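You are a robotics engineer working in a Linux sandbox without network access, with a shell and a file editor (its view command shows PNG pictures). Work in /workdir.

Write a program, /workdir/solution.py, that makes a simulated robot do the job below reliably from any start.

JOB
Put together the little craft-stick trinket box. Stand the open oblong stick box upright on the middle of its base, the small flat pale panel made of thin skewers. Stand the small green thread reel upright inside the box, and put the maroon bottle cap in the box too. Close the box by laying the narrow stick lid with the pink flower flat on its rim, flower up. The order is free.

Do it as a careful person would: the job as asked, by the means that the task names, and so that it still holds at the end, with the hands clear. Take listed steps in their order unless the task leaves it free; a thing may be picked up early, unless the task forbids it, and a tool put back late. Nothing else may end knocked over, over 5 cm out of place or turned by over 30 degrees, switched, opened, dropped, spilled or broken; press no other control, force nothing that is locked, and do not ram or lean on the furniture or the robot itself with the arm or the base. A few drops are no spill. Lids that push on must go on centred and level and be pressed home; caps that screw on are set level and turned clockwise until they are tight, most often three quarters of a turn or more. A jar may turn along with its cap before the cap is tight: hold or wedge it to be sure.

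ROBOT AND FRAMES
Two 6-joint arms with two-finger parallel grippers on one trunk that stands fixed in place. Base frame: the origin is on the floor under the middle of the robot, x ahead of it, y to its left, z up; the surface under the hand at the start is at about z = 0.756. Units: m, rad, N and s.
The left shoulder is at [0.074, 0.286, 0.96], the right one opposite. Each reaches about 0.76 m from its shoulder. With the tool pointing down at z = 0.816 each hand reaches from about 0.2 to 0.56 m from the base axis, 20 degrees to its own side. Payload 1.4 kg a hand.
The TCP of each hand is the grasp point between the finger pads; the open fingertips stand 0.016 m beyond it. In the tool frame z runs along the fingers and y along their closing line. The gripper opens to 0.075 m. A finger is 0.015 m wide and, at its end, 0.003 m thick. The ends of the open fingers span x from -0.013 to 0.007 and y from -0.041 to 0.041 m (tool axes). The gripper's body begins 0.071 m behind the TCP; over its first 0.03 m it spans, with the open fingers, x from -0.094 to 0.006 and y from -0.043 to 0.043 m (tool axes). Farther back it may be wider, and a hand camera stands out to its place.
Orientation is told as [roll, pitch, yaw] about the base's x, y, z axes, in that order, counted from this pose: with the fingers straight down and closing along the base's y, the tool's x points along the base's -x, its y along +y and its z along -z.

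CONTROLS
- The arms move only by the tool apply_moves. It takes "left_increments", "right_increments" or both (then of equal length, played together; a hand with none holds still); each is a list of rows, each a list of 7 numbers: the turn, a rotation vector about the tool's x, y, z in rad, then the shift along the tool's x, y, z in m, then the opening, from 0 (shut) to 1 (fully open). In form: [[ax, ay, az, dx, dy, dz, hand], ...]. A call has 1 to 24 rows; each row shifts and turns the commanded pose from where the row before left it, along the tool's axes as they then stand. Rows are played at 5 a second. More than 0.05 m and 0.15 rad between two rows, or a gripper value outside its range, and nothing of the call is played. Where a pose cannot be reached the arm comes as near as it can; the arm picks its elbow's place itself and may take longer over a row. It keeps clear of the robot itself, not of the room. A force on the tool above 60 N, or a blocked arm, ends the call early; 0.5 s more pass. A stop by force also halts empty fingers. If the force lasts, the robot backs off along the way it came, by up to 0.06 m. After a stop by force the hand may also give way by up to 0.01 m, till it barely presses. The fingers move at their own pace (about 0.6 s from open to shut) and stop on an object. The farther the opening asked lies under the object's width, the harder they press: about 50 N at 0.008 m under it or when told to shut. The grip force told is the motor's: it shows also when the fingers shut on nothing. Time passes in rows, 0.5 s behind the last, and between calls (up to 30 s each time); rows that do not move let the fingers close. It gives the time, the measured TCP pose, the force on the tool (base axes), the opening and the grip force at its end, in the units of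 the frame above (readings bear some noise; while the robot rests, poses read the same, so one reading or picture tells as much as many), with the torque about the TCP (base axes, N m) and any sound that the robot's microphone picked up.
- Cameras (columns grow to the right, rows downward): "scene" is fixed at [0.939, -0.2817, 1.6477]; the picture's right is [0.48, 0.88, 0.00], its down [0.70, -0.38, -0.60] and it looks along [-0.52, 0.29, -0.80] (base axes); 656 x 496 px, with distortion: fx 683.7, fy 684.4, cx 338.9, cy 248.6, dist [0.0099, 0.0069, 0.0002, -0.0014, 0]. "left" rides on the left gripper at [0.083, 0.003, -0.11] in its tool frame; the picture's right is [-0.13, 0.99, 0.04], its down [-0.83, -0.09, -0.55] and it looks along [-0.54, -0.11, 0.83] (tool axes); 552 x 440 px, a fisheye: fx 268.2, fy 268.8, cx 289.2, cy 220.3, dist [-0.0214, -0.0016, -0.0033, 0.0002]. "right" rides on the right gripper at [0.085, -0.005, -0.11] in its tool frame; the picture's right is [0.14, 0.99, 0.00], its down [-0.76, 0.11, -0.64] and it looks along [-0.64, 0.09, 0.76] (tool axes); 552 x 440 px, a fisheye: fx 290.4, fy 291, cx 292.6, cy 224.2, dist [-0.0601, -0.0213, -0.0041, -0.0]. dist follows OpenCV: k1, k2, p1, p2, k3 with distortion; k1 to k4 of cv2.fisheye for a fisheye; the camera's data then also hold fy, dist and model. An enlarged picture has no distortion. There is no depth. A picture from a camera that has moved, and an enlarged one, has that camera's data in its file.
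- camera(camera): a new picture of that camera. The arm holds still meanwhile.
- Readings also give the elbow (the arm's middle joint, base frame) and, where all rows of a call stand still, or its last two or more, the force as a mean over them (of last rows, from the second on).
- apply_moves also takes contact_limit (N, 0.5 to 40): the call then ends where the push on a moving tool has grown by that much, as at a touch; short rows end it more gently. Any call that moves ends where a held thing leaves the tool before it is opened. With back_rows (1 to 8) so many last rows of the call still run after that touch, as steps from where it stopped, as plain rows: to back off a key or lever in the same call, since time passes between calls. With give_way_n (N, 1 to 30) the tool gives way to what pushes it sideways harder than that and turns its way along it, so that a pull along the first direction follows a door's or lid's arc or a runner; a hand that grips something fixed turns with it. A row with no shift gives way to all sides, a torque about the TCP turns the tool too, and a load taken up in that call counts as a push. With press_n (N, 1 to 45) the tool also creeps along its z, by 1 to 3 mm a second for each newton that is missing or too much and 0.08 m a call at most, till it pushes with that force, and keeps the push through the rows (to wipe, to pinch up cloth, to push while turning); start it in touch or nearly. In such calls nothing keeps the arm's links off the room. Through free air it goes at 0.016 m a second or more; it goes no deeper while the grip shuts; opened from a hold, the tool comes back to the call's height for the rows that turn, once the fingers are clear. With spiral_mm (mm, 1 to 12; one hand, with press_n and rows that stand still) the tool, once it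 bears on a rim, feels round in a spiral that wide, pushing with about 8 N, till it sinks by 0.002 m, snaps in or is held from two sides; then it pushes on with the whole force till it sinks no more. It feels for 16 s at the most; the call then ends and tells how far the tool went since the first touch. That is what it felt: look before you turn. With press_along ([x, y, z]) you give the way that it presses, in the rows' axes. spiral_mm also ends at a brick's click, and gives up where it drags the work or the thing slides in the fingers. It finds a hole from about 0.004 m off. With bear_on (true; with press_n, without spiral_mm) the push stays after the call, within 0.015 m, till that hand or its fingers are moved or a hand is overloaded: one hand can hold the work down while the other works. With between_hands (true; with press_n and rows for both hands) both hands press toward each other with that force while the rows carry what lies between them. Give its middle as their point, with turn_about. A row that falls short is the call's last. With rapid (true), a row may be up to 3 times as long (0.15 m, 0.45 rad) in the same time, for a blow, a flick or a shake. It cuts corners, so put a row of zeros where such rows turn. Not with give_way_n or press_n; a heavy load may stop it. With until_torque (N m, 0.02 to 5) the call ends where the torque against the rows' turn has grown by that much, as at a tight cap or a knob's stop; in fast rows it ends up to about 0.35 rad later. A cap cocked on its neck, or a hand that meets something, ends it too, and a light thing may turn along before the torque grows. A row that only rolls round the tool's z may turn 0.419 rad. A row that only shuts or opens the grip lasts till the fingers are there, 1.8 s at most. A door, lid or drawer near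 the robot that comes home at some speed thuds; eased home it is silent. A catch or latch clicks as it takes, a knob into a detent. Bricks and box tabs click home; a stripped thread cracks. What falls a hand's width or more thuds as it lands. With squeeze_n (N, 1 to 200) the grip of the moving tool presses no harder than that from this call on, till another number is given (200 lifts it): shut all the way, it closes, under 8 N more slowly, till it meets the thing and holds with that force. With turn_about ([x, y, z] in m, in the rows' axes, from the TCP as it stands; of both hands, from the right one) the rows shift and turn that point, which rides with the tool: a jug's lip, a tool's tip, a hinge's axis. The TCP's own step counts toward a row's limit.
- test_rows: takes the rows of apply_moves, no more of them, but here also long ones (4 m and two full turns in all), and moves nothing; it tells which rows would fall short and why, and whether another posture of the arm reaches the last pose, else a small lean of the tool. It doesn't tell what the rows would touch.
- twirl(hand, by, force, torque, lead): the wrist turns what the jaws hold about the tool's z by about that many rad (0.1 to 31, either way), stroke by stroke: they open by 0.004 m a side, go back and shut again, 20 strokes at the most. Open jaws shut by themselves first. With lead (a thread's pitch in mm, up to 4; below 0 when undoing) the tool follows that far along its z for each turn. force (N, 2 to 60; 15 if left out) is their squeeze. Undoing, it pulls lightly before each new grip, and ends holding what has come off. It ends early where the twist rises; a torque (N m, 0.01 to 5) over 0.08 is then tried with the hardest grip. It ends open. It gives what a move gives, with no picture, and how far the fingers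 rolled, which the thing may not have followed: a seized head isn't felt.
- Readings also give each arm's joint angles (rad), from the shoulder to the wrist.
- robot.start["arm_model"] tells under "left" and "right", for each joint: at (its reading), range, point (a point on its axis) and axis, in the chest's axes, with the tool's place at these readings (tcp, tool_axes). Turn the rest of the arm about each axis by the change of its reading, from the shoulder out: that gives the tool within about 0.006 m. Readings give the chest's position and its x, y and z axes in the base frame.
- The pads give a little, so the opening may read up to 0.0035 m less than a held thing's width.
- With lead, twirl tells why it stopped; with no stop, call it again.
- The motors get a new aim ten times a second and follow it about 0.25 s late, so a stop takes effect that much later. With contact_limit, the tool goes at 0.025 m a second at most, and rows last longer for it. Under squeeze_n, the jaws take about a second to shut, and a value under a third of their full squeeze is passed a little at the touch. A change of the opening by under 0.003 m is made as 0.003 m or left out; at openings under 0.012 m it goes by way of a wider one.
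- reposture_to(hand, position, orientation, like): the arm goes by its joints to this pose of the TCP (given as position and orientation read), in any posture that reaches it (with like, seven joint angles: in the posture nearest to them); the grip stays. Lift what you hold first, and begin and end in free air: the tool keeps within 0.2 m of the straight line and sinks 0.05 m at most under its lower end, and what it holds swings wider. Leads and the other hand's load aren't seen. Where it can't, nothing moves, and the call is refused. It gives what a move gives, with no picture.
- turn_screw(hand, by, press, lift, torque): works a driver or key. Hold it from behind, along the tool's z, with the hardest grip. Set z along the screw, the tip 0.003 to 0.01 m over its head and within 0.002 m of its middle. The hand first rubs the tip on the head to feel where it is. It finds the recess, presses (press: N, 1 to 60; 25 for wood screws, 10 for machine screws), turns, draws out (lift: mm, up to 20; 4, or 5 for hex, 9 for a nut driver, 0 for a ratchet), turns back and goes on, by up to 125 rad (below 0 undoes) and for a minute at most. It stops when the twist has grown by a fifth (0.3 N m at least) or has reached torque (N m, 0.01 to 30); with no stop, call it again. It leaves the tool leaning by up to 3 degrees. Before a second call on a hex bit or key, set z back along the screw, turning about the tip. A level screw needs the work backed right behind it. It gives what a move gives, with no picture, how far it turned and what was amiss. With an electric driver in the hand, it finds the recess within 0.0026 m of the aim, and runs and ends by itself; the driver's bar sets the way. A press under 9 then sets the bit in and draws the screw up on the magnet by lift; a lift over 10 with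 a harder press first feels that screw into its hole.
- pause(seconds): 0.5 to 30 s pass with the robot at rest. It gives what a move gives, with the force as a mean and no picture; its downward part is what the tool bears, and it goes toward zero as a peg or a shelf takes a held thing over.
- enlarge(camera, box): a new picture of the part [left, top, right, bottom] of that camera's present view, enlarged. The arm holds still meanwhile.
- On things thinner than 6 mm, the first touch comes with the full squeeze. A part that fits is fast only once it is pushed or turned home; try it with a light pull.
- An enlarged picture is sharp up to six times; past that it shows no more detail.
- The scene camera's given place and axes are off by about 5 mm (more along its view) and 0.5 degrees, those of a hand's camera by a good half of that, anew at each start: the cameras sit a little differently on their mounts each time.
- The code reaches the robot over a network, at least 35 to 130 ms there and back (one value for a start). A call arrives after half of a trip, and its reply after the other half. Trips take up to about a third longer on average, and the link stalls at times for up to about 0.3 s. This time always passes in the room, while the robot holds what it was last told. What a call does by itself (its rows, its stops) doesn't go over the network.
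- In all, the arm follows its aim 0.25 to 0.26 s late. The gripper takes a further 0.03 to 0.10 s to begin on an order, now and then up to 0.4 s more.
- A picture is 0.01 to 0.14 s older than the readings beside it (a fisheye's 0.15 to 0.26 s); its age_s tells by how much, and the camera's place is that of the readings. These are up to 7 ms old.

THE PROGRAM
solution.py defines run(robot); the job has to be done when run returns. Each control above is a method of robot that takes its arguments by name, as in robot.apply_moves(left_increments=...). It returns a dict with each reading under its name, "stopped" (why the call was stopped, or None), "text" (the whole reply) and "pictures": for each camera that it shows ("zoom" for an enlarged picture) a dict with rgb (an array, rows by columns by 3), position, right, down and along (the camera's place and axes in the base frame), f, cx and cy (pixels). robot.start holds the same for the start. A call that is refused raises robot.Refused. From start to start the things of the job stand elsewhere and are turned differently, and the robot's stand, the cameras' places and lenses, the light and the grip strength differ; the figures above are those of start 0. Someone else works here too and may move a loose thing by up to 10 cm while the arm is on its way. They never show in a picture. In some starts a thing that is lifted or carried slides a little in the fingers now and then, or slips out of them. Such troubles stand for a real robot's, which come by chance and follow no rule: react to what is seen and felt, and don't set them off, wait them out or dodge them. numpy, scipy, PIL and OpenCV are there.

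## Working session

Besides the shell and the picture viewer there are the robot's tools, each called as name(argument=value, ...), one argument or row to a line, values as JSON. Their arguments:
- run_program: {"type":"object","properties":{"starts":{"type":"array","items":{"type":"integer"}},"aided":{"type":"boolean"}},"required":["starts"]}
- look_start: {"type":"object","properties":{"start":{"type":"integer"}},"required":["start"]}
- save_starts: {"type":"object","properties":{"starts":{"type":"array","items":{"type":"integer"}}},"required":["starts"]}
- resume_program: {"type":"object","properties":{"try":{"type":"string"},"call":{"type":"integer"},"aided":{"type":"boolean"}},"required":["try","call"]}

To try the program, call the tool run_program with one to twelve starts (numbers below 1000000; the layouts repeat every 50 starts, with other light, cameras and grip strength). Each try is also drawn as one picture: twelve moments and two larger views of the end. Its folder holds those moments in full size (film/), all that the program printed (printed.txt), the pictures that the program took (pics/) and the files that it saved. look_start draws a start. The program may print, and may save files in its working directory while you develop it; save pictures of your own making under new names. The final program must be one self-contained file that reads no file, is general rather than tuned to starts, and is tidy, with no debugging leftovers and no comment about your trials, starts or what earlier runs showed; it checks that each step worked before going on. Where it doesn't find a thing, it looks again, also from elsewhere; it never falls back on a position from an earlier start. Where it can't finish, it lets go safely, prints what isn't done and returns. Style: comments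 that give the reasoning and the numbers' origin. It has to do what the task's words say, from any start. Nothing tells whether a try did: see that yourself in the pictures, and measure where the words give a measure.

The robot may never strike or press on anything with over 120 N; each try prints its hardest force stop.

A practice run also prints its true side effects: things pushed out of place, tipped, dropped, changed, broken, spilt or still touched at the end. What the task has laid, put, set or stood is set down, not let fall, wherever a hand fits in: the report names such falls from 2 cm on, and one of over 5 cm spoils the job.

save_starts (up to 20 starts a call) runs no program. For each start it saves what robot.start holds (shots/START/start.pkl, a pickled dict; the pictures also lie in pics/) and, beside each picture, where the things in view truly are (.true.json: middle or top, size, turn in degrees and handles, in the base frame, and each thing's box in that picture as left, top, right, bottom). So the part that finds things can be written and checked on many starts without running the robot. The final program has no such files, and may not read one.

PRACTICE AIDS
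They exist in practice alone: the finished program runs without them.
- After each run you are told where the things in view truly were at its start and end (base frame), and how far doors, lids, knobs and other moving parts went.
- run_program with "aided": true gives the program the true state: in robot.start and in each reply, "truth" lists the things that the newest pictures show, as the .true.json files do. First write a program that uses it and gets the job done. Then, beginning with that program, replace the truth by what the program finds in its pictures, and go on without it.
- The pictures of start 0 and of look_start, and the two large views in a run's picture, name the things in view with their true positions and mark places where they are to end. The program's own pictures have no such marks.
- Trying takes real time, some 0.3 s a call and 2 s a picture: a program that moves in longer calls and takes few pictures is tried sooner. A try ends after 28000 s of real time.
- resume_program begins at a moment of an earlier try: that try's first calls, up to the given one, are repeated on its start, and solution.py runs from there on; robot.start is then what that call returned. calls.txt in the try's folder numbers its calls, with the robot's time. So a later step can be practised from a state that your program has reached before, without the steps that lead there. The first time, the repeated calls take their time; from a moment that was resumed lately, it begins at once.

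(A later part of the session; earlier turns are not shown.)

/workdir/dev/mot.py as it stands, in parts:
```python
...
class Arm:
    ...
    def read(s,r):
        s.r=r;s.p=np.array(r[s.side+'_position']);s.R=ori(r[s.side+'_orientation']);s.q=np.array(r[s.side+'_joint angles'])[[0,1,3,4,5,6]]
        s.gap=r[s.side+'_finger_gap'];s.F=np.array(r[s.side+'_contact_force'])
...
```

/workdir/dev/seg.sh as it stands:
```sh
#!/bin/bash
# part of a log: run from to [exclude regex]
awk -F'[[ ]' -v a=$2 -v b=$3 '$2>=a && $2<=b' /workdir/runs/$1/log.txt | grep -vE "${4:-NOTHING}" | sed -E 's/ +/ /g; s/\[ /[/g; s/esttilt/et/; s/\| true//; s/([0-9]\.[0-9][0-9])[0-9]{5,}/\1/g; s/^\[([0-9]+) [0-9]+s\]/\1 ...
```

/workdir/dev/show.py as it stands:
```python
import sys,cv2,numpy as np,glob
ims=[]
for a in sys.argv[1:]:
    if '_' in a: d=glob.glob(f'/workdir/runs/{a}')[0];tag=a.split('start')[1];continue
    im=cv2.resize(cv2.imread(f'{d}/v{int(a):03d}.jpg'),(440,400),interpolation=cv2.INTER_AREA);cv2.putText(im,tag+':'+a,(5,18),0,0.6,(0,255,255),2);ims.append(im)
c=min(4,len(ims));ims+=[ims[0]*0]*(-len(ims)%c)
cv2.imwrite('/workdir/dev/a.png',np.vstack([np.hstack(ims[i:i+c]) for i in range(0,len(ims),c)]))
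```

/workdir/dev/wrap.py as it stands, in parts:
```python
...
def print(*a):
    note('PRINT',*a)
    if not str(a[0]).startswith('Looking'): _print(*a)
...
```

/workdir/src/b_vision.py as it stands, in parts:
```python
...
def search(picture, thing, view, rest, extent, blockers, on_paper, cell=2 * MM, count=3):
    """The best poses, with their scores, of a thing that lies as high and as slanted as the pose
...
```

```bash
cd /workdir && grep -E "bias|calibrate" runs/049_start218/log.txt | cut -c1-160; dev/seg.sh 049_start218 855 895 "xxxx" 220
```

```text
[10 28s] calibrate right [-5.1  3.1  1.4] 0.8020833333333334 #6
[13 28s]   bias right [-12.8  -4.5  -7.4] shift [-12.8  -4.5  -7.4] False
[76 88s] calibrate left [-1.4 -1.5 -0.7] 0.96875 #54
[78 88s]   bias left [-17.5  -3.5   0.4] shift [-4.7  1.   7.8] False
[104 114s]   bias left [-15.8  -2.9  -0.4] shift [ 1.7  0.6 -0.9] False
[172 160s] calibrate right [-3.9  3.5 -1.2] 0.5 #133
[174 160s]   bias right [-6.  -0.2 -0.1] shift [6.8 4.3 7.3] False
[183 182s]   bias left [-10.5   0.7  -0.6] shift [ 5.3  3.7 -0.2] False
[205 207s]   bias left [-14.8  -3.    0. ] shift [-4.3 -3.7  0.6] False
[211 221s]   bias left [-11.    0.    0.4] shift [3.9 3.1 0.4] False
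[243 243s]   bias left [-16.3  -5.3   0.6] shift [-5.3 -5.3  0.1] False
[324 296s]   bias left [-15.1  -3.2   0.2] shift [ 1.2  2.1 -0.4] False
[332 305s]   bias left [-16.   -6.    0.6] shift [-1.  -2.8  0.4] False
[358 325s]   bias left [-14.   -0.9   1.1] shift [2.  5.  0.4] False
[417 364s]   bias left [-12.   -2.1   2.1] shift [ 2.  -1.2  1. ] False
[424 369s]   bias left [-15.6  -8.3   3.3] shift [-3.6 -6.2  1.2] False
[462 398s]   bias left [-10.9  -2.    1.6] shift [ 4.7  6.3 -1.7] False
[466 400s]   bias left [-10.1  -1.    1.2] shift [ 0.8  1.1 -0.4] False
[532 447s] calibrate right [ 2.4 -0.2 -5.4] 0.3125 #433
[552 467s] calibrate right [ 2.9  0.2 -1.8] 0.3333333333333333 #455
[554 467s]   bias right [ -9.6 -10.2  -3.7] shift [ -3.6 -10.   -3.6] False
[611 515s] calibrate right [ 4.2 -0.5 -4.3] 0.21875 #501
[613 515s]   bias right [-3.5 -5.3 -6.1] shift [ 6.1  5.  -2.4] False
[635 539s]   bias left [-12.9  -5.8   1.4] shift [-2.8 -4.8  0.1] False
[702 601s] calibrate right [-4.9  3.1  1.3] 0.6875 #583
[704 601s]   bias right [ -9.7  -9.7 -13.1] shift [-6.1 -4.5 -7. ] False
[733 621s]   bias right [ -5.7  -9.1 -36.1] shift [108.    0.7 -23. ] True
[772 658s]   bias left [-12.7  -2.9   0.7] shift [ 0.2  2.9 -0.7] False
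[781 662s]   bias left [-13.7  -3.9   0.4] shift [-1.  -1.  -0.3] False
[805 682s]   bias left [-16.5  -6.1   1.2] shift [-2.8 -2.2  0.8] False
[865 722s] calibrate right [-5.2  3.1  1.7] 0.5833333333333334 #707
[888 743s] calibrate right [-5.2  3.1  1.6] 0.625 #742
[910 763s] calibrate right [-5.2  3.2  1.8] 0.6041666666666666 #776
[917 766s] calibrate right [-5.2  3.2  1.9] 0.6770833333333334 #794
[934 796s] calibrate right [-5.2  3.2  1.8] 0.5833333333333334 #814
[955 816s] calibrate right [-5.2  3.2  1.8] 0.6041666666666666 #847
[979 837s] calibrate right [-5.2  3.2  1.8] 0.59375 #885
[1001 856s] calibrate right [-5.2  3.2  1.7] 0.5833333333333334 #919
[1008 859s] calibrate right [-5.2  3.2  1.8] 0.6666666666666666 #937
[1025 889s] calibrate right [-5.2  3.1  1.6] 0.6145833333333334 #957
[1046 909s] calibrate right [-5.2  3.2  1.7] 0.5729166666666666 #990
[1070 930s] calibrate right [-5.2  3.2  1.7] 0.6041666666666666 #1028
855 fit box 0.0 0.83 [-9.4 7.1 -15.8 -0.5 0.2 2.4] #696
856 fit panel -0.1 0.86 [-0.5 0. 0.2 -0. -0. -0. ] #697
857 fit reel 0.0 0.0 [0. 0. 0. 0. 0. 0.] #698
858 fit reel 0.0 0.31 [1.1 -0.3 1.3 -0. 0. -0. ] #699
859 fit reel 0.0 0.41 [6.3 4.7 0.7 -0. 0. -0. ] #700
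860 fit cap 0.0 0.3 [2.1 2.2 -3.6 -0.1 -0. -0. ] #701
860 fit cap 0.1 0.25 [-1.1 -4.4 -3.1 0. 0. -0. ] #702
861 fit cap 0.0 0.27 [-2.3 -3.3 -0.7 -0. 0. -0. ] #703
861 fit cap 0.1 0.13 [0.2 -2.8 2. 0. 0. -0. ] #704
862 fit cap 0.0 0.22 [0.6 -1.1 -1.1 -0. -0. 0. ] #705
862 fit cap 0.1 0.02 [-5.5 7.9 8. -0. -0. 0. ] #706
862 survey panel  [586. -13.6 757. ] yaw 176 tilt 0 err [8.2 3.9 3. ] et 0.0
862 survey box  [583.6 -9.7 764. ] yaw 179 tilt 0 err [12. 1.4 3. ] et 0.0
862 survey lid  [453.8 -22.4 757. ] yaw 99 tilt 0 err [12.2 1.7 3. ] et 0.0
865 calibrate right [-5.2 3.1 1.7] 0.58 #707
866 search box [(0.44, [10.0, 38.0]), (0.3, [63.0, 47.0]), (0.16, [-111.0, -59.0])] #708
867 fit box 0.0 0.23 [0.7 3.4 -1.5 -0.8 -0.4 2.3] #709
867 fit box 0.0 0.13 [0.6 3.8 -1.5 -1.1 0.2 -1.9] #710
868 fit box 0.0 0.38 [-10.5 -5.8 5. 4.6 -1.2 1.2] #711
868 fit box 0.0 0.24 [-4.8 -0.4 2.2 1.1 -1.7 -6.2] #712
869 fit box 0.0 0.01 [-0.3 -0.3 -0. -0. -0. 0.3] #713
869 fit box 0.0 0.03 [-0.4 -1.7 -0.1 0. -0. 0.1] #714
870 fit box 0.0 0.08 [-3.7 -9.5 3.8 0.4 -2.2 0.7] #715
870 fit box 0.0 0.05 [-3.8 -1.9 -2. 0.1 1.2 1.9] #716
870 fit box 0.15 0.23 [4.4 5.2 -3.2 -0.4 -1.9 1.5] #717
870 fit box 0.15 0.14 [0.5 2.9 -0.8 -1.4 -0.8 -3.7] #718
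870 fit box 0.15 0.38 [-11.5 -6.6 5.7 5.8 -0.5 2.5] #719
870 fit box 0.15 0.25 [-5.5 -0.6 2.3 0.6 -2.3 -7.1] #720
870 fit box 0.15 0.0 [1. 0.3 0.1 0.1 0.3 -0.1] #721
870 fit box 0.15 0.03 [-0.1 -1.4 -0.1 0.4 -0.2 0.2] #722
870 fit box 0.15 0.07 [-7.8 -5.8 4.7 5.2 0.7 2.3] #723
870 fit box 0.15 0.06 [-8.8 -0.2 -1. 1.6 4.6 2.5] #724
870 PRINT Looking again, since the box is not where it was.
875 fit lid 0.0 0.6 [-21.2 27.4 -35.2 -1. -0.1 0.3] #725
876 fit lid 0.0 0.28 [2.8 -0.2 1.1 -0. -0.1 0.7] #726
876 fit lid 0.15 0.48 [-0. 1.5 -6.7 -5.3 -0.4 3.5] #727
876 fit lid 0.15 0.28 [4.6 -3.9 3.9 3.8 -0.2 -1. ] #728
877 fit box -0.1 0.8 [0.1 0.2 0.1 -0. 0. -0.2] #729
878 fit box 0.0 0.77 [-5.1 9.9 -10.5 -0.5 0.1 0. ] #730
879 fit panel -0.1 0.8 [-0. -0. 0. -0. -0. -0.] #731
879 fit panel 0.0 1.0 [2.8 -1.4 -1.6 -0.2 -0.4 0.2] #732
880 fit reel 0.0 0.0 [0. 0. 0. 0. 0. 0.] #733
881 fit reel 0.0 0.36 [5.1 -1.9 -3. 0. -0. 0. ] #734
882 fit reel 0.0 0.0 [0. 0. 0. 0. 0. 0.] #735
883 fit cap 0.0 0.3 [2.1 2.3 -3.6 -0.1 -0. -0. ] #736
883 fit cap 0.1 0.27 [-1.1 -4.4 -3.2 0. 0. -0. ] #737
884 fit cap 0.0 0.27 [5.8 5.2 1. -0. -0. -0. ] #738
884 fit cap 0.1 0.27 [4.1 0.2 0.6 0.1 0. 0. ] #739
885 fit cap 0.0 0.15 [0.6 1. -0.6 0. -0. -0. ] #740
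885 fit cap 0.1 0.17 [1.5 -1.8 -0.4 -0. 0. 0. ] #741
885 survey panel  [586. -13.6 757. ] yaw 176 tilt 0 err [11.8 1. 3. ] et 0.0
885 survey box  [583.6 -9.7 764. ] yaw 179 tilt 0 err [12.1 1.6 3. ] et 0.0
885 survey lid  [453.8 -22.4 757. ] yaw 99 tilt 0 err [12.8 0.9 3. ] et 0.0
888 calibrate right [-5.2 3.1 1.6] 0.625 #742
889 search box [(0.42, [11.0, 38.0]), (0.3, [61.0, 47.0]), (0.16, [-115.0, -50.0])] #743
890 fit box 0.0 0.21 [0.1 3.2 -1.8 -1.1 -0.1 2.8] #744
890 fit box 0.0 0.13 [1.7 2.6 -1.3 -1.4 -0.6 -3.4] #745
891 fit box 0.0 0.4 [-11.4 -6.7 5.5 4.3 -1.7 0.9] #746
891 fit box 0.0 0.24 [-5.4 -1.5 2.6 0.8 -2. -6.3] #747
892 fit box 0.0 0.01 [-0.9 1.5 0.1 -0. 0. -0.1] #748
892 fit box 0.0 0.01 [0. -0. -0. -0. 0. -0.] #749
893 fit box 0.0 0.06 [-1.7 -7.6 0.2 0.8 -1.3 2.2] #750
893 fit box 0.0 0.07 [-3.5 -2.2 -2.1 0.1 1.4 1.8] #751
893 fit box 0.15 0.21 [4.1 5.1 -3.7 -0.6 -1.9 1.7] #752
893 fit box 0.15 0.16 [2.1 2. -0.8 -1.6 -1.8 -5.2] #753
893 fit box 0.15 0.37 [-10.7 -6.4 5.6 6. -0.6 2.6] #754
893 fit box 0.15 0.26 [-5.5 -1. 2.3 -0.1 -2.9 -7.8] #755
893 fit box 0.15 0.01 [-0.6 1.1 0.1 -0.1 -0. -0. ] #756
893 fit box 0.15 0.01 [0. -0. -0. -0. 0. -0.] #757
893 fit box 0.15 0.07 [-5.8 -2.6 4.5 7.6 -0.5 4.1] #758
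893 fit box 0.15 0.06 [-4.4 -2.6 -1.4 -0.2 1.8 1.6] #759
893 PRINT Looking again, since the box is not where it was.
```

```bash
cd /workdir && dev/seg.sh 049_start218 480 495 "xxxx" 200; echo; dev/seg.sh 049_start218 699 745 "miss |fit box -0.1|fit box 0.1 " 200
```

```text
481 fit box 0 0.07 [-3. 0.6 -0.8 1.2 -2. -2.2] #376
481 fit box 0.12 0.07 [-5.1 2.1 -1.7 0.7 -0.4 -0.6] #377
482 fit lid -0.12 0.64 [-0. -0. -0. -0. 0.1 0. ] #378
482 fit lid 0.1 0.57 [0.4 0.4 0.2 0.9 0.5 -1.1] #379
482 hold lid 40.0 -0.12  [582.9 5.4 822. ] yaw -2 tilt 0 err [-2.2 -4.1 6.5] et 2.2
482 miss [-1.2 0.4 -16.4 -0.3 1. -0.7] press 3.4 stalls 2 lead [-1.4 26.4 -18. 8.2 -0.6 -1.7] margins [24.1 50.7]
484 fit box 0 0.28 [-4.5 -6.2 -0.4 5.3 -2.9 -2.8] #380
484 fit box 0.12 0.29 [-9.1 -7.5 0.6 4.7 -1. -4.2] #381
485 fit lid -0.12 0.71 [-0. -0. -0. -0. 0.1 0. ] #382
485 fit lid 0.1 0.8 [4.6 -0.3 -7. 0.4 2. -1.3] #383
485 hold lid 40.0 -0.12  [580.9 6.4 818. ] yaw -2 tilt 0 err [-2.3 -4.4 6. ] et 2.2
485 miss [0.9 -0.2 -11.9 -0.6 0.6 -0.6] press 0.9 stalls 0 lead [-0.1 27.1 -27. 11. 0.4 -1.8] margins [24.9 50.9]
487 fit box 0 0.09 [-2.7 0.9 -0.7 2. -2.1 -2.7] #384
487 fit box 0.12 0.04 [-5. 1.1 -2.1 0.5 -0.5 -0.6] #385
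488 search box [(0.22, [-15.0, -20.0])] #386
489 fit box 0.0 0.7 [-4.7 -2.5 1.3 5.3 2.8 -12.7] #387
489 fit box 0.0 0.75 [4.9 -8.9 -4.5 3.7 0.5 -16.2] #388
490 fit box 0.0 0.19 [-5.4 -1.6 0.8 0.5 -0.5 -9.9] #389
490 fit box 0.0 0.12 [-4.8 4.5 0.7 0.2 -0.5 -5.4] #390
490 fit box 0.15 0.85 [-2. -3. 0.5 8.2 1.7 -11.1] #391
490 look box [63.4 1.5]  [568.8 -23.6 755. ] yaw 173 tilt 6 err [0.7 -7.7 10.6] et 0.0
491 fit lid -0.12 0.73 [0. -0. -0. -0. 0. 0.] #392
491 fit lid 0.1 0.59 [0.5 0.3 0.1 0.9 0.5 -1. ] #393
491 hold lid 40.0 -0.12  [586.9 2.4 816. ] yaw -2 tilt 1 err [-2.3 -4. 7.4] et 3.0
491 miss [-15.1 -29.7 -14. 3.4 1.4 -4.6] press 2.6 stalls 1 lead [-1.8 26. -20.1 10.2 -0.6 0.6] margins [24.2 52.4]
493 fit box 0 0.79 [-2.5 -0.1 -1. 1.3 0.1 -0.3] #394
493 fit box 0.12 0.8 [-2.7 -0. -1.1 1.3 0.2 -0.2] #395
493 look box [46.3 1.9]  [568.8 -23.6 755. ] yaw 173 tilt 6 err [-1.8 -7.8 9.5] et 0.0
494 fit lid -0.12 0.67 [0. 0. 0. -0. 0.1 0. ] #396
494 fit lid 0.1 0.67 [0.4 0.4 0.1 0.8 0.5 -1.1] #397
494 hold lid 40.0 -0.12  [572. -28.5 815. ] yaw -7 tilt 3 err [-3.2 -4.9 6.9] et 1.3
494 miss [-1.8 2.1 -13.6 0.2 0.2 -0.2] press 0.6 stalls 1 lead [0.7 23.8 -23.7 14.2 -3. 4.4] margins [10.3 44.9]

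699 fit cap 0.0 0.32 [-3.9 -1.8 -5.5 -0.1 -0. 0. ] #581
699 fit cap 0.1 0.22 [-1. -5.9 -4.4 -0. 0. 0. ] #582
699 survey panel  [579. -0.6 757. ] yaw 176 tilt 0 err [11.9 -0.1 3. ] et 0.0
699 survey box  [579.3 -34.9 755. ] yaw -173 tilt 6 err [12.8 0.9 12. ] et 5.5
699 survey lid  [453.8 -22.4 757. ] yaw 99 tilt 0 err [12.8 0.8 3. ] et 0.0
699 MOVE box to panel right lean 35 gap 0.024 cost 5.4 [27.1 29.4 50.1]
702 calibrate right [-4.9 3.1 1.3] 0.6875 #583
703 search box [(0.86, [-12.0, -4.0]), (0.25, [-49.0, -10.0])] #584
704 fit box 0.0 0.93 [10.3 4.3 -4. 3.4 -3.3 -0.2] #585
704 look box [100. 1.3]  [579.3 -34.9 755. ] yaw -173 tilt 6 err [3.1 -8.8 -1.1] et 0.0
704 bias right [-9.7 -9.7 -13.1] shift [-6.1 -4.5 -7. ] False
707 fit box 0 0.93 [0.1 0.9 -0.5 0.3 -0.1 0.1] #586
707 look box [97.6 1.3]  [579.3 -34.9 755. ] yaw -173 tilt 6 err [3.1 -8.2 -1.7] et 0.0
709 fit box 0 0.93 [-0.2 2.3 0.4 0.4 -0.4 -0.3] #587
709 look box [90.9 1.5]  [579.3 -34.9 755. ] yaw -173 tilt 6 err [2.4 -6.2 -1.6] et 0.0
711 fit box 0 0.94 [0.1 0.5 -0.7 0.1 -0.1 0. ] #588
711 look box [88.4 1.6]  [579.3 -34.9 755. ] yaw -173 tilt 6 err [2.4 -5.7 -2.4] et 0.0
713 fit box 0 0.92 [-0.8 0.6 -0.5 0.1 0.1 -0.1] #589
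713 look box [87.8 1.6]  [579.3 -34.9 755. ] yaw -173 tilt 6 err [1.7 -5.2 -2.9] et 0.0
715 fit box 0 0.94 [0.3 -0.6 -0.1 0.1 -0. -0. ] #590
715 look box [86.6 1.7]  [579.3 -34.9 755. ] yaw -173 tilt 6 err [1.9 -5.8 -3. ] et 0.0
717 fit box 0 0.91 [-0.6 0.9 -0.4 0.1 0.1 -0.2] #591
717 look box [86. 1.9]  [579.3 -34.9 755. ] yaw -173 tilt 6 err [1.4 -5. -3.5] et 0.0
719 fit box 0 0.83 [0.4 1. -0.1 0.2 -0. -0.3] #592
719 look box [84.1 2. ]  [579.3 -34.9 755. ] yaw -173 tilt 6 err [1.8 -4.2 -3.7] et 0.0
721 fit box 0 0.8 [-0.5 0.4 -0.3 0.1 0.2 -0. ] #593
721 look box [84.1 2. ]  [579.3 -34.9 755. ] yaw -173 tilt 6 err [1.4 -3.9 -4. ] et 0.0
723 fit box 0 0.87 [-0.9 -0.3 0.2 -0.2 -0. 0.6] #594
723 look box [83.5 2.1]  [579.3 -34.9 755. ] yaw -173 tilt 6 err [0.4 -4.1 -3.7] et 0.0
725 gap 8.1 expected 8.7
727 hold box 8.1 -0.12  [574.3 -36.9 765. ] yaw -173 tilt 6 err [-0.9 -5.5 -2.8] et 1.3
727 seat cost 0.0 [0. 0. 7.] 0
729 hold box 8.1 -0.12  [531.6 74.4 763. ] yaw 177 tilt 7 err [-0.9 -7. 4. ] et 2.9
730 search panel [(0.31, [6.0, -2.0]), (0.3, [69.0, -12.0]), (0.21, [-99.0, -18.0])] #597
731 fit panel 0.0 0.44 [2.2 5.5 0.5 -2.8 -2.7 -16. ] #598
732 fit panel 0.0 0.72 [39.5 -0.1 -12.6 -6.3 -2.4 -16.5] #599
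733 fit panel 0.0 0.23 [0.6 0.7 0.2 -0.4 -0. 3.8] #600
733 fit panel 0.0 0.3 [-39.3 2.9 15. -2.7 -0.6 -0.1] #601
733 fit panel 0.15 0.58 [5.6 6.1 -0.9 -6.6 -5.2 -14.9] #602
733 look panel [91.7 1.5]  [578. 0.4 757. ] yaw 176 tilt 0 err [111.2 -10.1 -33.1] et 0.0
733 bias right [-5.7 -9.1 -36.1] shift [108. 0.7 -23. ] True
733 PRINT Looking again, since the box cannot be put there with this grip.
734 seat cost 0.7 [560. 60. 760.] -165
736 hold box 8.1 -0.12  [560. 60.9 756. ] yaw -167 tilt 1 err [0.8 -4.7 -1.2] et 0.1
737 hold box 8.1 -0.12  [560. 60.9 756. ] yaw -167 tilt 1 err [0.8 -4.7 -1.2] et 0.1
739 hold box 8.1 -0.12  [562. 61.9 756. ] yaw -166 tilt 1 err [0. -5.1 -1.8] et 0.2
741 hold box 8.1 -0.12  [562. 61.9 756. ] yaw -166 tilt 1 err [0.6 -4.8 -2.3] et 0.4
743 hold box 8.1 -0.12  [563. 61.9 757. ] yaw -166 tilt 0 err [-0.6 -4.8 -4.5] et 0.4
743 at seat [-8. -6.1 -28.6 -1. 2. -0.3]  [563. 61.9 757. ] yaw -166 tilt 0 err [-0.6 -4.8 -4.5] et 0.4
744 opened 17.1 of 17.1
```

```bash
cd /workdir && dev/seg.sh 049_start218 457 480 "fit lid" 200; python dev/show.py 049_start218 357 364 368 372 376 380 391 598 599
```

```text
457 hold lid 40.0 -0.12  [437.5 -125.3 771. ] yaw -23 tilt 0 err [-5.1 -4.4 8. ] et 0.4
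457 seat cost 1.1 [0. 0. 43.8] 180
460 hold lid 40.0 0.1  [572.9 56.5 825. ] yaw -4 tilt 1 err [-1.2 -1.6 6.9] et 1.4
461 search box [(0.53, [0.0, 8.0]), (0.17, [82.0, 9.0]), (0.18, [71.0, 86.0])] #352
462 fit box 0.0 0.82 [3.7 -1.3 -2.1 0.3 0.5 0.9] #353
462 look box [63.4 2.5]  [577.6 1.4 764. ] yaw 177 tilt 0 err [1. -0.7 4.6] et 0.0
462 bias left [-10.9 -2. 1.6] shift [4.7 6.3 -1.7] False
462 seat cost 1.2 [0. 0. 43.8] 180
464 hold lid 40.0 -0.12  [621.9 81.4 803. ] yaw -2 tilt 1 err [-1.4 -0.4 6.2] et 1.3
465 search box [(0.74, [-2.0, 2.0]), (0.29, [-70.0, 21.0]), (0.21, [9.0, 56.0])] #356
466 fit box 0.0 0.8 [2.6 -0.9 -0.4 0.1 0.2 -0.5] #357
466 look box [87.2 2.1]  [577.6 1.4 764. ] yaw 177 tilt 0 err [1.8 0.4 4.2] et 0.0
466 bias left [-10.1 -1. 1.2] shift [0.8 1.1 -0.4] False
466 seat cost 1.3 [0. 0. 43.8] 180
468 hold lid 40.0 -0.12  [577.9 5.4 817. ] yaw -3 tilt 1 err [-2.6 -3.9 7.6] et 1.4
469 fit box 0 0.07 [-3. 1.3 -1.2 0.8 -1.6 -1.7] #360
469 fit box 0.12 0.21 [-7.7 -8. 0.3 3.4 -0.9 -4.5] #361
470 hold lid 40.0 -0.12  [577.9 5.4 817. ] yaw -3 tilt 1 err [-2.6 -3.9 7.6] et 1.4
470 miss [4.2 0.2 -12.5 -0.2 -0.4 0.1] press -3.9 stalls 0 lead [-0.7 19.1 -28.7 14.3 -8.6 -3.6] margins [25.1 50.2]
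472 fit box 0 0.05 [-3.1 0.7 -1.1 0.4 -1.7 -1. ] #364
472 fit box 0.12 0.11 [-6.8 -7.7 -1.4 1.2 -0.5 -1. ] #365
473 hold lid 40.0 -0.12  [584.9 5.4 822. ] yaw -2 tilt 1 err [-2.6 -4.8 6.5] et 2.3
473 miss [-2.8 1.1 -16.5 -0.1 1.4 -0.5] press -1.7 stalls 0 lead [0. 21.5 -24.1 0.4 -2.1 -2. ] margins [24.6 51.5]
475 fit box 0 0.1 [-3.3 -0.9 -0.9 2.1 -1.8 -2.9] #368
475 fit box 0.12 0.14 [-6.3 -7.9 -2. 1.9 -0.5 -1.6] #369
476 hold lid 40.0 -0.12  [582.9 5.4 823. ] yaw -2 tilt 0 err [-2.2 -4.9 6.3] et 2.1
476 miss [-1.2 1.3 -17.2 -0.3 1. -0.5] press 0.7 stalls 0 lead [-0.7 19.9 -14.5 1.3 -2.7 -0.6] margins [23.7 50.6]
478 fit box 0 0.14 [-3.2 0.3 -1. 2.4 -1.9 -2.8] #372
478 fit box 0.12 0.08 [-5.9 1.6 -1.8 0.6 -0.5 -0.6] #373
479 hold lid 40.0 -0.12  [582.9 5.4 822. ] yaw -2 tilt 1 err [-3.1 -3.8 6.8] et 2.5
479 miss [-0.3 0.1 -16.7 -0.8 1. -0.2] press 2.5 stalls 1 lead [0.4 26.4 -20.2 6.5 2. 2.9] margins [24.3 50.6]
```

View /workdir/dev/a.png

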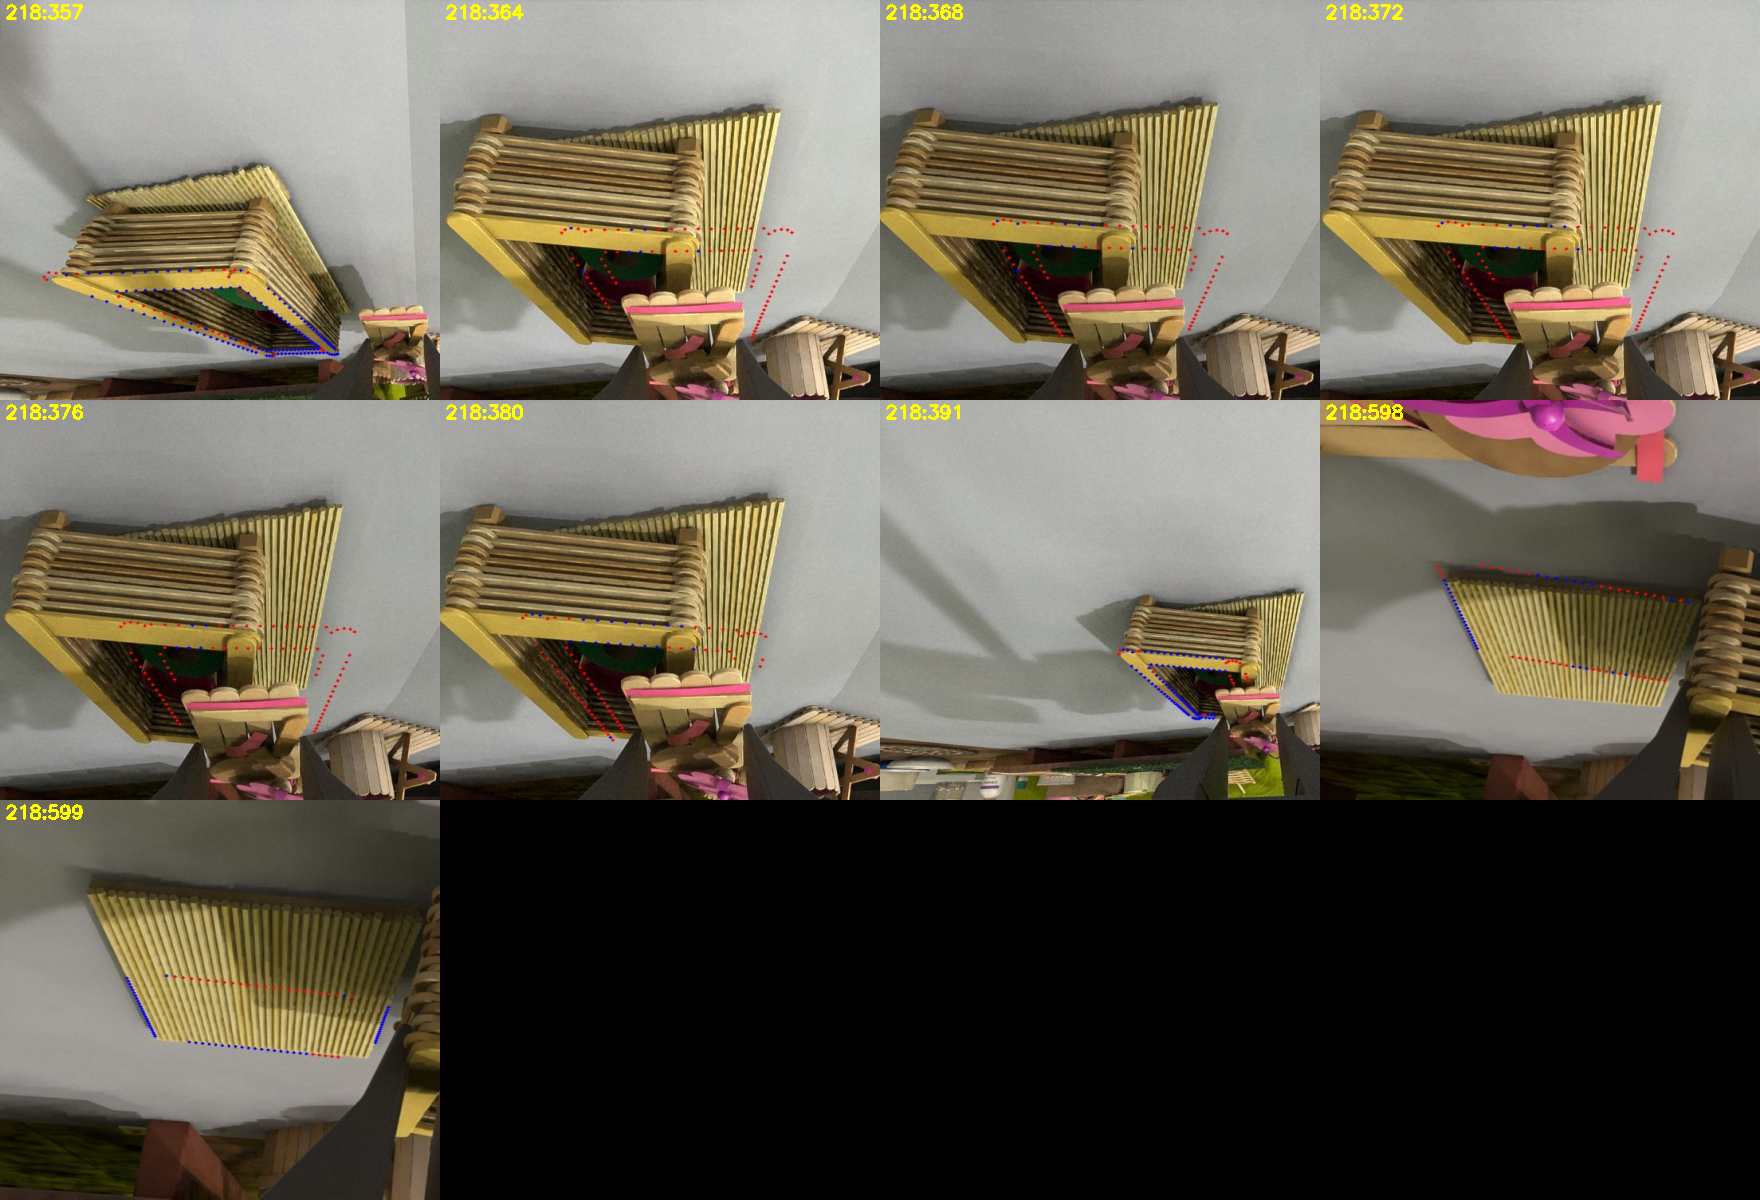

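```bash
cd /workdir && cat > dev/t41.py <<'EOF'
import re,glob,numpy as np
rows=[]
for f in sorted(glob.glob('runs/0[34][0-9]_start*/log.txt')):
    if not re.search(r'runs/(038|041|044|049)',f): continue
    side=None;L={'left':[],'right':[]}
    for l in open(f):
        m=re.search(r'MOVE .* (left|right) lean',l)
        if m: side=m[1]
        m=re.search(r'miss \[(.*?)\].*lead \[(.*?)\]',l)
        if m:
            a=np.array(m[1].split(),float);b=np.array(m[2].split(),float)
            if a[2]<-10: L[side].append(b)
    for s in L:
        if len(L[s])>15:
            b=np.array(L[s]);rows.append((f[5:17],s[0],len(b),*np.percentile(b[:,0],[10,90]),*np.percentile(b[:,1],[3,50,90]),*np.percentile(b[:,2],[10,90]),*np.percentile(b[:,3],[10,90])))
for r in sorted(rows,key=lambda r:r[8])[::3]: print(r[0],r[1],r[2],' '.join(f'{x:6.1f}' for x in r[3:]))
EOF
python dev/t41.py; sed -n 460,470p runs/049_start218/calls.txt | cut -c1-400
```

```text
041_start201 l 61   -4.1    7.9    2.9   17.9   34.7  -30.7    6.5   -7.2   13.5
044_start211 r 21    1.2    4.7   10.1   17.1   23.3  -18.9    5.1  -10.5   13.3
041_start175 l 38   -2.4    3.5   11.8   16.4   21.8  -14.5    0.9   -7.6   10.5
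038_start166 l 16   -1.7    0.1    9.5   16.6   20.2  -13.0    7.9   -8.2    8.8
049_start216 r 39   -3.7    2.8  -12.8   15.5   22.9  -12.2   11.4  -15.4    3.1
049_start226 l 55   -3.5    3.9  -10.7   13.6   17.7  -11.0    7.3   -7.8    8.1
044_start206 l 40   -4.2    4.7   10.5   18.0   21.6   -9.8    0.9   -6.3    9.0
038_start161 l 70   -0.6    6.9  -11.2   14.9   22.4   -9.7   13.5  -13.5    5.7
041_start200 l 33   -3.2    5.3    8.5   19.0   23.7   -9.4    9.6   -9.2    4.1
049_start222 r 53   -3.0    4.9  -10.0   11.1   18.6   -9.1    9.5   -8.8    2.7
038_start166 r 43   -5.2    1.1  -10.2   15.2   20.3   -8.1    5.7   -7.1    5.8
044_start203 r 35   -7.0    2.5   -7.9   14.6   18.7   -7.3   11.2  -13.0    5.7
049_start223 r 52   -6.2    2.0  -16.4   12.9   18.1   -6.7   11.4  -12.2    3.2
038_start162 l 49   -6.3    3.4  -11.4   11.7   20.0   -5.9   11.8  -10.6    5.6
049_start221 l 16   -2.8   -1.4  -11.9   -7.4   12.4   -5.2   12.9  -12.2    0.7
041_start176 l 49   -3.6    3.0  -12.1   14.6   20.4   -4.7    6.9  -10.7    3.8
049_start218 r 31   -5.6    3.1  -11.7    2.7   24.9   -4.1   24.5  -19.7    8.6
044_start204 l 54   -2.4    3.2  -15.1    7.8   15.3   -3.7   16.4  -13.0    2.0
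049_start225 l 33   -3.8    3.3    8.2   12.4   15.5   -3.1    6.2   -9.4    2.4
049_start215 r 17   -4.1    4.3  -14.0   -6.2   14.7   -2.5   13.1  -15.9   -1.6
038_start169 l 45   -2.1    3.5    5.1   11.5   16.2   -2.0   13.1  -14.7    1.0
044_start207 l 33   -2.3    5.6    7.8   14.9   18.5   -0.7   11.3  -11.1    1.6
041_start175 r 36   -5.5    3.6  -15.1   10.3   14.1    0.8   16.1  -17.8   -2.4
460 397.8 s enlarge
461 398.0 s camera
462 398.4 s enlarge
463 400.2 s apply_moves
464 400.3 s enlarge
465 400.4 s camera
466 400.9 s enlarge
467 403.2 s apply_moves
468 403.2 s enlarge
469 403.4 s enlarge
470 403.6 s enlarge
```

```bash
cd /workdir && dev/seg.sh 049_start218 530 590 "fit reel|fit cap|fit panel|fit box|fit lid 0.12" 170 | cut -c1-170; cat > dev/t42.py <<'EOF'
import re,glob,collections
C=collections.Counter();N=collections.Counter()
for f in sorted(glob.glob('runs/0[34][0-9]_start*/log.txt')):
    if not re.search(r'runs/(038|041|044|049)',f): continue
    L=open(f).read().split('\n');mv=None
    for i,l in enumerate(L):
        m=re.search(r'MOVE (\w+)',l)
        if m: mv=m[1]
        m=re.search(r'fit (\w+) 0 ([\d.]+)',l)
        if m:
            N[mv,m[1]]+=1
            j=i+1
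            while ' fit '+m[1] in L[j]: j+=1
            if 'look' not in L[j]: C[f[5:17],mv,m[1],'search' in L[j]]+=1
print(N)
for k,v in C.items(): print(k,v)
EOF
python dev/t42.py
```

```text
532 calibrate right [2.4 -0.2 -5.4] 0.3125 #433
533 search lid [(0.47, [-1.0, -24.0]), (0.28, [-35.0, -52.0]), (0.19, [-1.0, 10.0])] #434
534 fit lid 0.0 0.16 [2.6 -1.5 -0.8 -0.1 0.7 2.7] #435
535 fit lid 0.0 0.12 [-1. 2.3 0.1 -0.2 0.5 -2.7] #436
536 fit lid 0.0 0.17 [-2.6 1.8 -0.6 0.2 0.1 -0.6] #437
537 fit lid 0.0 0.25 [2.9 6. -6. 0.6 3.1 2. ] #438
537 fit lid 0.02 0.17 [0.3 -2. 1.3 -5.4 2.1 2.1] #439
537 fit lid 0.02 0.13 [-4.8 0.9 -0.3 -0.3 -0.7 0.6] #440
537 fit lid 0.02 0.19 [-1.6 2.9 -0.8 -1.3 2.8 1.1] #441
537 fit lid 0.02 0.2 [2. 7.2 -0.6 -1.8 6.6 3.2] #442
537 PRINT Looking again, since the lid is not where it was.
541 fit lid -0.1 0.98 [-0. 0. -0. 0. -0. 0.] #443
549 survey panel  [579. -0.6 757. ] yaw 176 tilt 0 err [11.6 -0. 3. ] et 0.0
549 survey box  [568.8 -23.6 755. ] yaw 173 tilt 6 err [12.9 -6.9 12. ] et 0.0
549 survey lid  [568. -26.5 802. ] yaw -7 tilt 6 err [10.9 0.1 8.8] et 6.5
549 MOVE lid to [50. -20.] right lean 35 gap 0.056 cost 11.3 [26. 3.3 25.1]
552 calibrate right [2.9 0.2 -1.8] 0.33 #455
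553 search lid [(0.8, [-3.0, -8.0]), (0.28, [-8.0, -47.0]), (0.29, [-45.0, -39.0])] #456
554 fit lid 0.0 0.85 [1.6 2.7 -4.8 3.5 -1.3 1.7] #457
554 look lid [82.6 0.6]  [568. -26.5 802. ] yaw -7 tilt 6 err [1.3 -10.2 5.1] et 0.0
554 bias right [-9.6 -10.2 -3.7] shift [-3.6 -10. -3.6] False
557 fit lid 0 0.9 [0.5 0.5 -0.1 0.6 -0.3 -0.1] #458
557 look lid [82.6 0.6]  [568. -26.5 802. ] yaw -7 tilt 6 err [1.3 -10.3 5.2] et 0.0
557 miss [-1.9 -12.9 -60.8 -2.8 -0.9 1. ] press 4.7 stalls 0 lead [-2.7 -10.6 19.4 -5.7 -1.8 -5.3] margins [-0.3 36.7]
559 fit lid 0 0.87 [2. 1. -3.4 0.5 -0.1 0.4] #459
559 look lid [82.6 0.7]  [568. -26.5 802. ] yaw -7 tilt 6 err [3.2 -9.7 1.9] et 0.0
559 miss [4.5 -0.3 -38.7 0.6 -0.9 0.3] press -0.6 stalls 0 lead [-5.7 -21.1 18.2 -10. 8.2 -9. ] margins [8.7 42. ]
561 fit lid 0 0.91 [0.3 1.9 -2.1 0.7 -0. -0.1] #460
561 look lid [82.6 0.7]  [568. -26.5 802. ] yaw -7 tilt 6 err [3.4 -8.5 -0.2] et 0.0
561 miss [-0.9 2.3 -37.9 1.1 0.6 0.3] press 0.8 stalls 1 lead [-5.5 -9.4 8.3 -5.6 0.8 -8.2] margins [11.4 45.1]
563 fit lid 0 0.94 [0.5 1.3 -1. 0.5 -0.1 -0.1] #461
563 look lid [82.6 0.7]  [568. -26.5 802. ] yaw -7 tilt 6 err [3.8 -7.6 -1.1] et 0.0
563 miss [-0.9 0.7 -35.1 0.4 0.4 0.2] press 3.0 stalls 0 lead [-3.6 -8.6 15.2 -8.2 -3.3 1.6] margins [12.8 46.8]
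565 fit lid 0 0.96 [-0.3 0. 0.1 0.4 -0.3 0.1] #462
565 look lid [82.6 0.7]  [568. -26.5 802. ] yaw -7 tilt 6 err [3.3 -7.8 -1. ] et 0.0
565 miss [-0. 0.2 -32.6 0.5 -0.2 0.1] press 3.0 stalls 0 lead [-2.7 -7.5 17.2 -15.3 -2.3 1.6] margins [13.6 47.1]
567 fit lid 0 0.96 [0.5 -0. -0.2 0.2 -0.1 -0. ] #463
567 look lid [83.1 0.7]  [568. -26.5 802. ] yaw -7 tilt 6 err [3.7 -8. -1.1] et 0.0
567 miss [-1.9 0.1 -31.9 0.5 0.2 0.1] press 7.8 stalls 1 lead [-1.3 -8.1 33.6 -24.9 -2.9 6.9] margins [14. 48.]
569 fit lid 0 0.96 [-0.5 0.6 -0.1 0.1 -0. -0. ] #464
569 look lid [83.1 0.7]  [568. -26.5 802. ] yaw -7 tilt 6 err [3.2 -7.5 -1.2] et 0.0
569 miss [-2.3 0. -31.9 0.5 0.2 0.1] press 8.5 stalls 2 lead [-2.4 -9.1 35.7 -25.1 -9.3 6. ] margins [13.9 47.9]
571 fit lid 0 0.96 [-0.7 0.6 -0.2 -0. -0. -0. ] #465
571 look lid [83.1 0.7]  [568. -26.5 802. ] yaw -7 tilt 6 err [2.5 -6.8 -1.4] et 0.0
571 miss [0.2 0.2 -25.9 0.1 -0.4 -0.2] press 0.0 stalls 0 lead [-1.6 -5.2 6.1 -4.9 -2.2 5.1] margins [16.2 49.1]
573 fit lid 0 0.94 [0.8 -0.1 0.2 0.1 -0.2 -0. ] #466
573 look lid [83.1 0.7]  [568. -26.5 802. ] yaw -7 tilt 6 err [3.2 -7. -1.2] et 0.0
573 miss [-1.2 -0.4 -26.5 -0.1 0. -0.2] press 5.2 stalls 1 lead [-0.3 -2.2 24.5 -19.2 -0.1 7.7] margins [16.7 49.9]
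575 fit lid 0 0.93 [-0.7 -0.2 -2.2 0.1 0. -0.1] #467
575 look lid [83.1 0.7]  [568. -26.5 802. ] yaw -7 tilt 6 err [2.5 -7.2 -3.4] et 0.0
575 miss [-0.8 -0.2 -24.3 -0.1 -0.1 -0.1] press 1.5 stalls 0 lead [-0.4 0.6 10.3 -6.3 -1.3 4.6] margins [18.4 50.9]
577 fit lid 0 0.93 [0.9 1.4 1.6 0. -0.3 -0.1] #468
577 look lid [83.1 0.7]  [568. -26.5 802. ] yaw -7 tilt 6 err [3.2 -5.7 -1.7] et 0.0
577 miss [1.8 2.1 -15.9 -0. -0.5 -0.2] press -0.1 stalls 0 lead [-0.2 2.7 3.8 -6.6 -0.9 5. ] margins [20.8 52.2]
579 fit lid 0 0.91 [0.1 0.4 -0.2 -0.1 0. -0. ] #469
579 look lid [83.7 0.7]  [568. -26.5 802. ] yaw -7 tilt 6 err [3.3 -5.3 -1.8] et 0.0
579 miss [-1. 0.4 -14.7 -0.7 0.2 -0.4] press 5.1 stalls 1 lead [0.7 0.7 26.4 -26.6 -0.8 9.6] margins [21.5 53.8]
581 fit lid 0 0.93 [-0.8 1.5 -0.3 -0. -0. -0. ] #470
581 look lid [83.7 0.8]  [568. -26.5 802. ] yaw -7 tilt 6 err [2.5 -3.7 -2.1] et 0.0
581 miss [-0.1 1.1 -10.2 -1. 0.2 -0. ] press -0.0 stalls 0 lead [-1.3 6.5 3.8 -6. -6.1 4.2] margins [24.2 55.4]
583 fit lid 0 0.87 [0.6 1. 0.1 0.1 -0.1 -0.1] #471
583 look lid [84.3 0.8]  [568. -26.5 802. ] yaw -7 tilt 6 err [3.1 -2.8 -2. ] et 0.0
583 miss [0.5 0.8 -5.1 -1.3 0.4 -0.3] press -0.1 stalls 0 lead [-1.6 7.8 5.2 -6.8 -6.4 4. ] margins [26.6 57.3]
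585 fit lid 0 0.88 [-0.1 0.6 -0. 0.2 -0.2 -0.2] #472
585 look lid [83.7 0.8]  [568. -26.5 802. ] yaw -7 tilt 6 err [2.9 -2.2 -1.9] et 0.0
585 miss [0.4 0.6 -0.6 -1.6 0.6 -0.1] press -1.2 stalls 0 lead [-1.6 12.8 -9.9 7.4 -7.4 2.3] margins [29.6 59.5]
587 gap 0.3 expected 36.0
589 PRINT Looking again, since the fingers did not get the lid.
Counter({('cap', 'box'): 871, ('reel', 'box'): 729, ('lid', 'lid'): 635, ('box', 'box'): 607, ('cap', 'cap'): 508, ('reel', 'reel'): 439, ('lid', 'box'): 420, ('box', 'panel'): 393})
('038_start164', 'box', 'panel', False) 2
('038_start168', 'cap', 'box', True) 1
('038_start172', 'box', 'panel', False) 4
('038_start172', 'cap', 'cap', True) 1
('041_start178', 'cap', 'box', True) 1
('041_start201', 'cap', 'cap', True) 1
('044_start203', 'lid', 'lid', True) 1
('044_start211', 'lid', 'lid', True) 1
('049_start215', 'lid', 'box', False) 1
('049_start218', 'reel', 'reel', True) 1
('049_start218', 'lid', 'box', False) 6
('049_start218', 'lid', 'box', True) 1
('049_start222', 'box', 'panel', False) 2
('049_start222', 'lid', 'box', False) 5
('049_start224', 'cap', 'cap', True) 1
```

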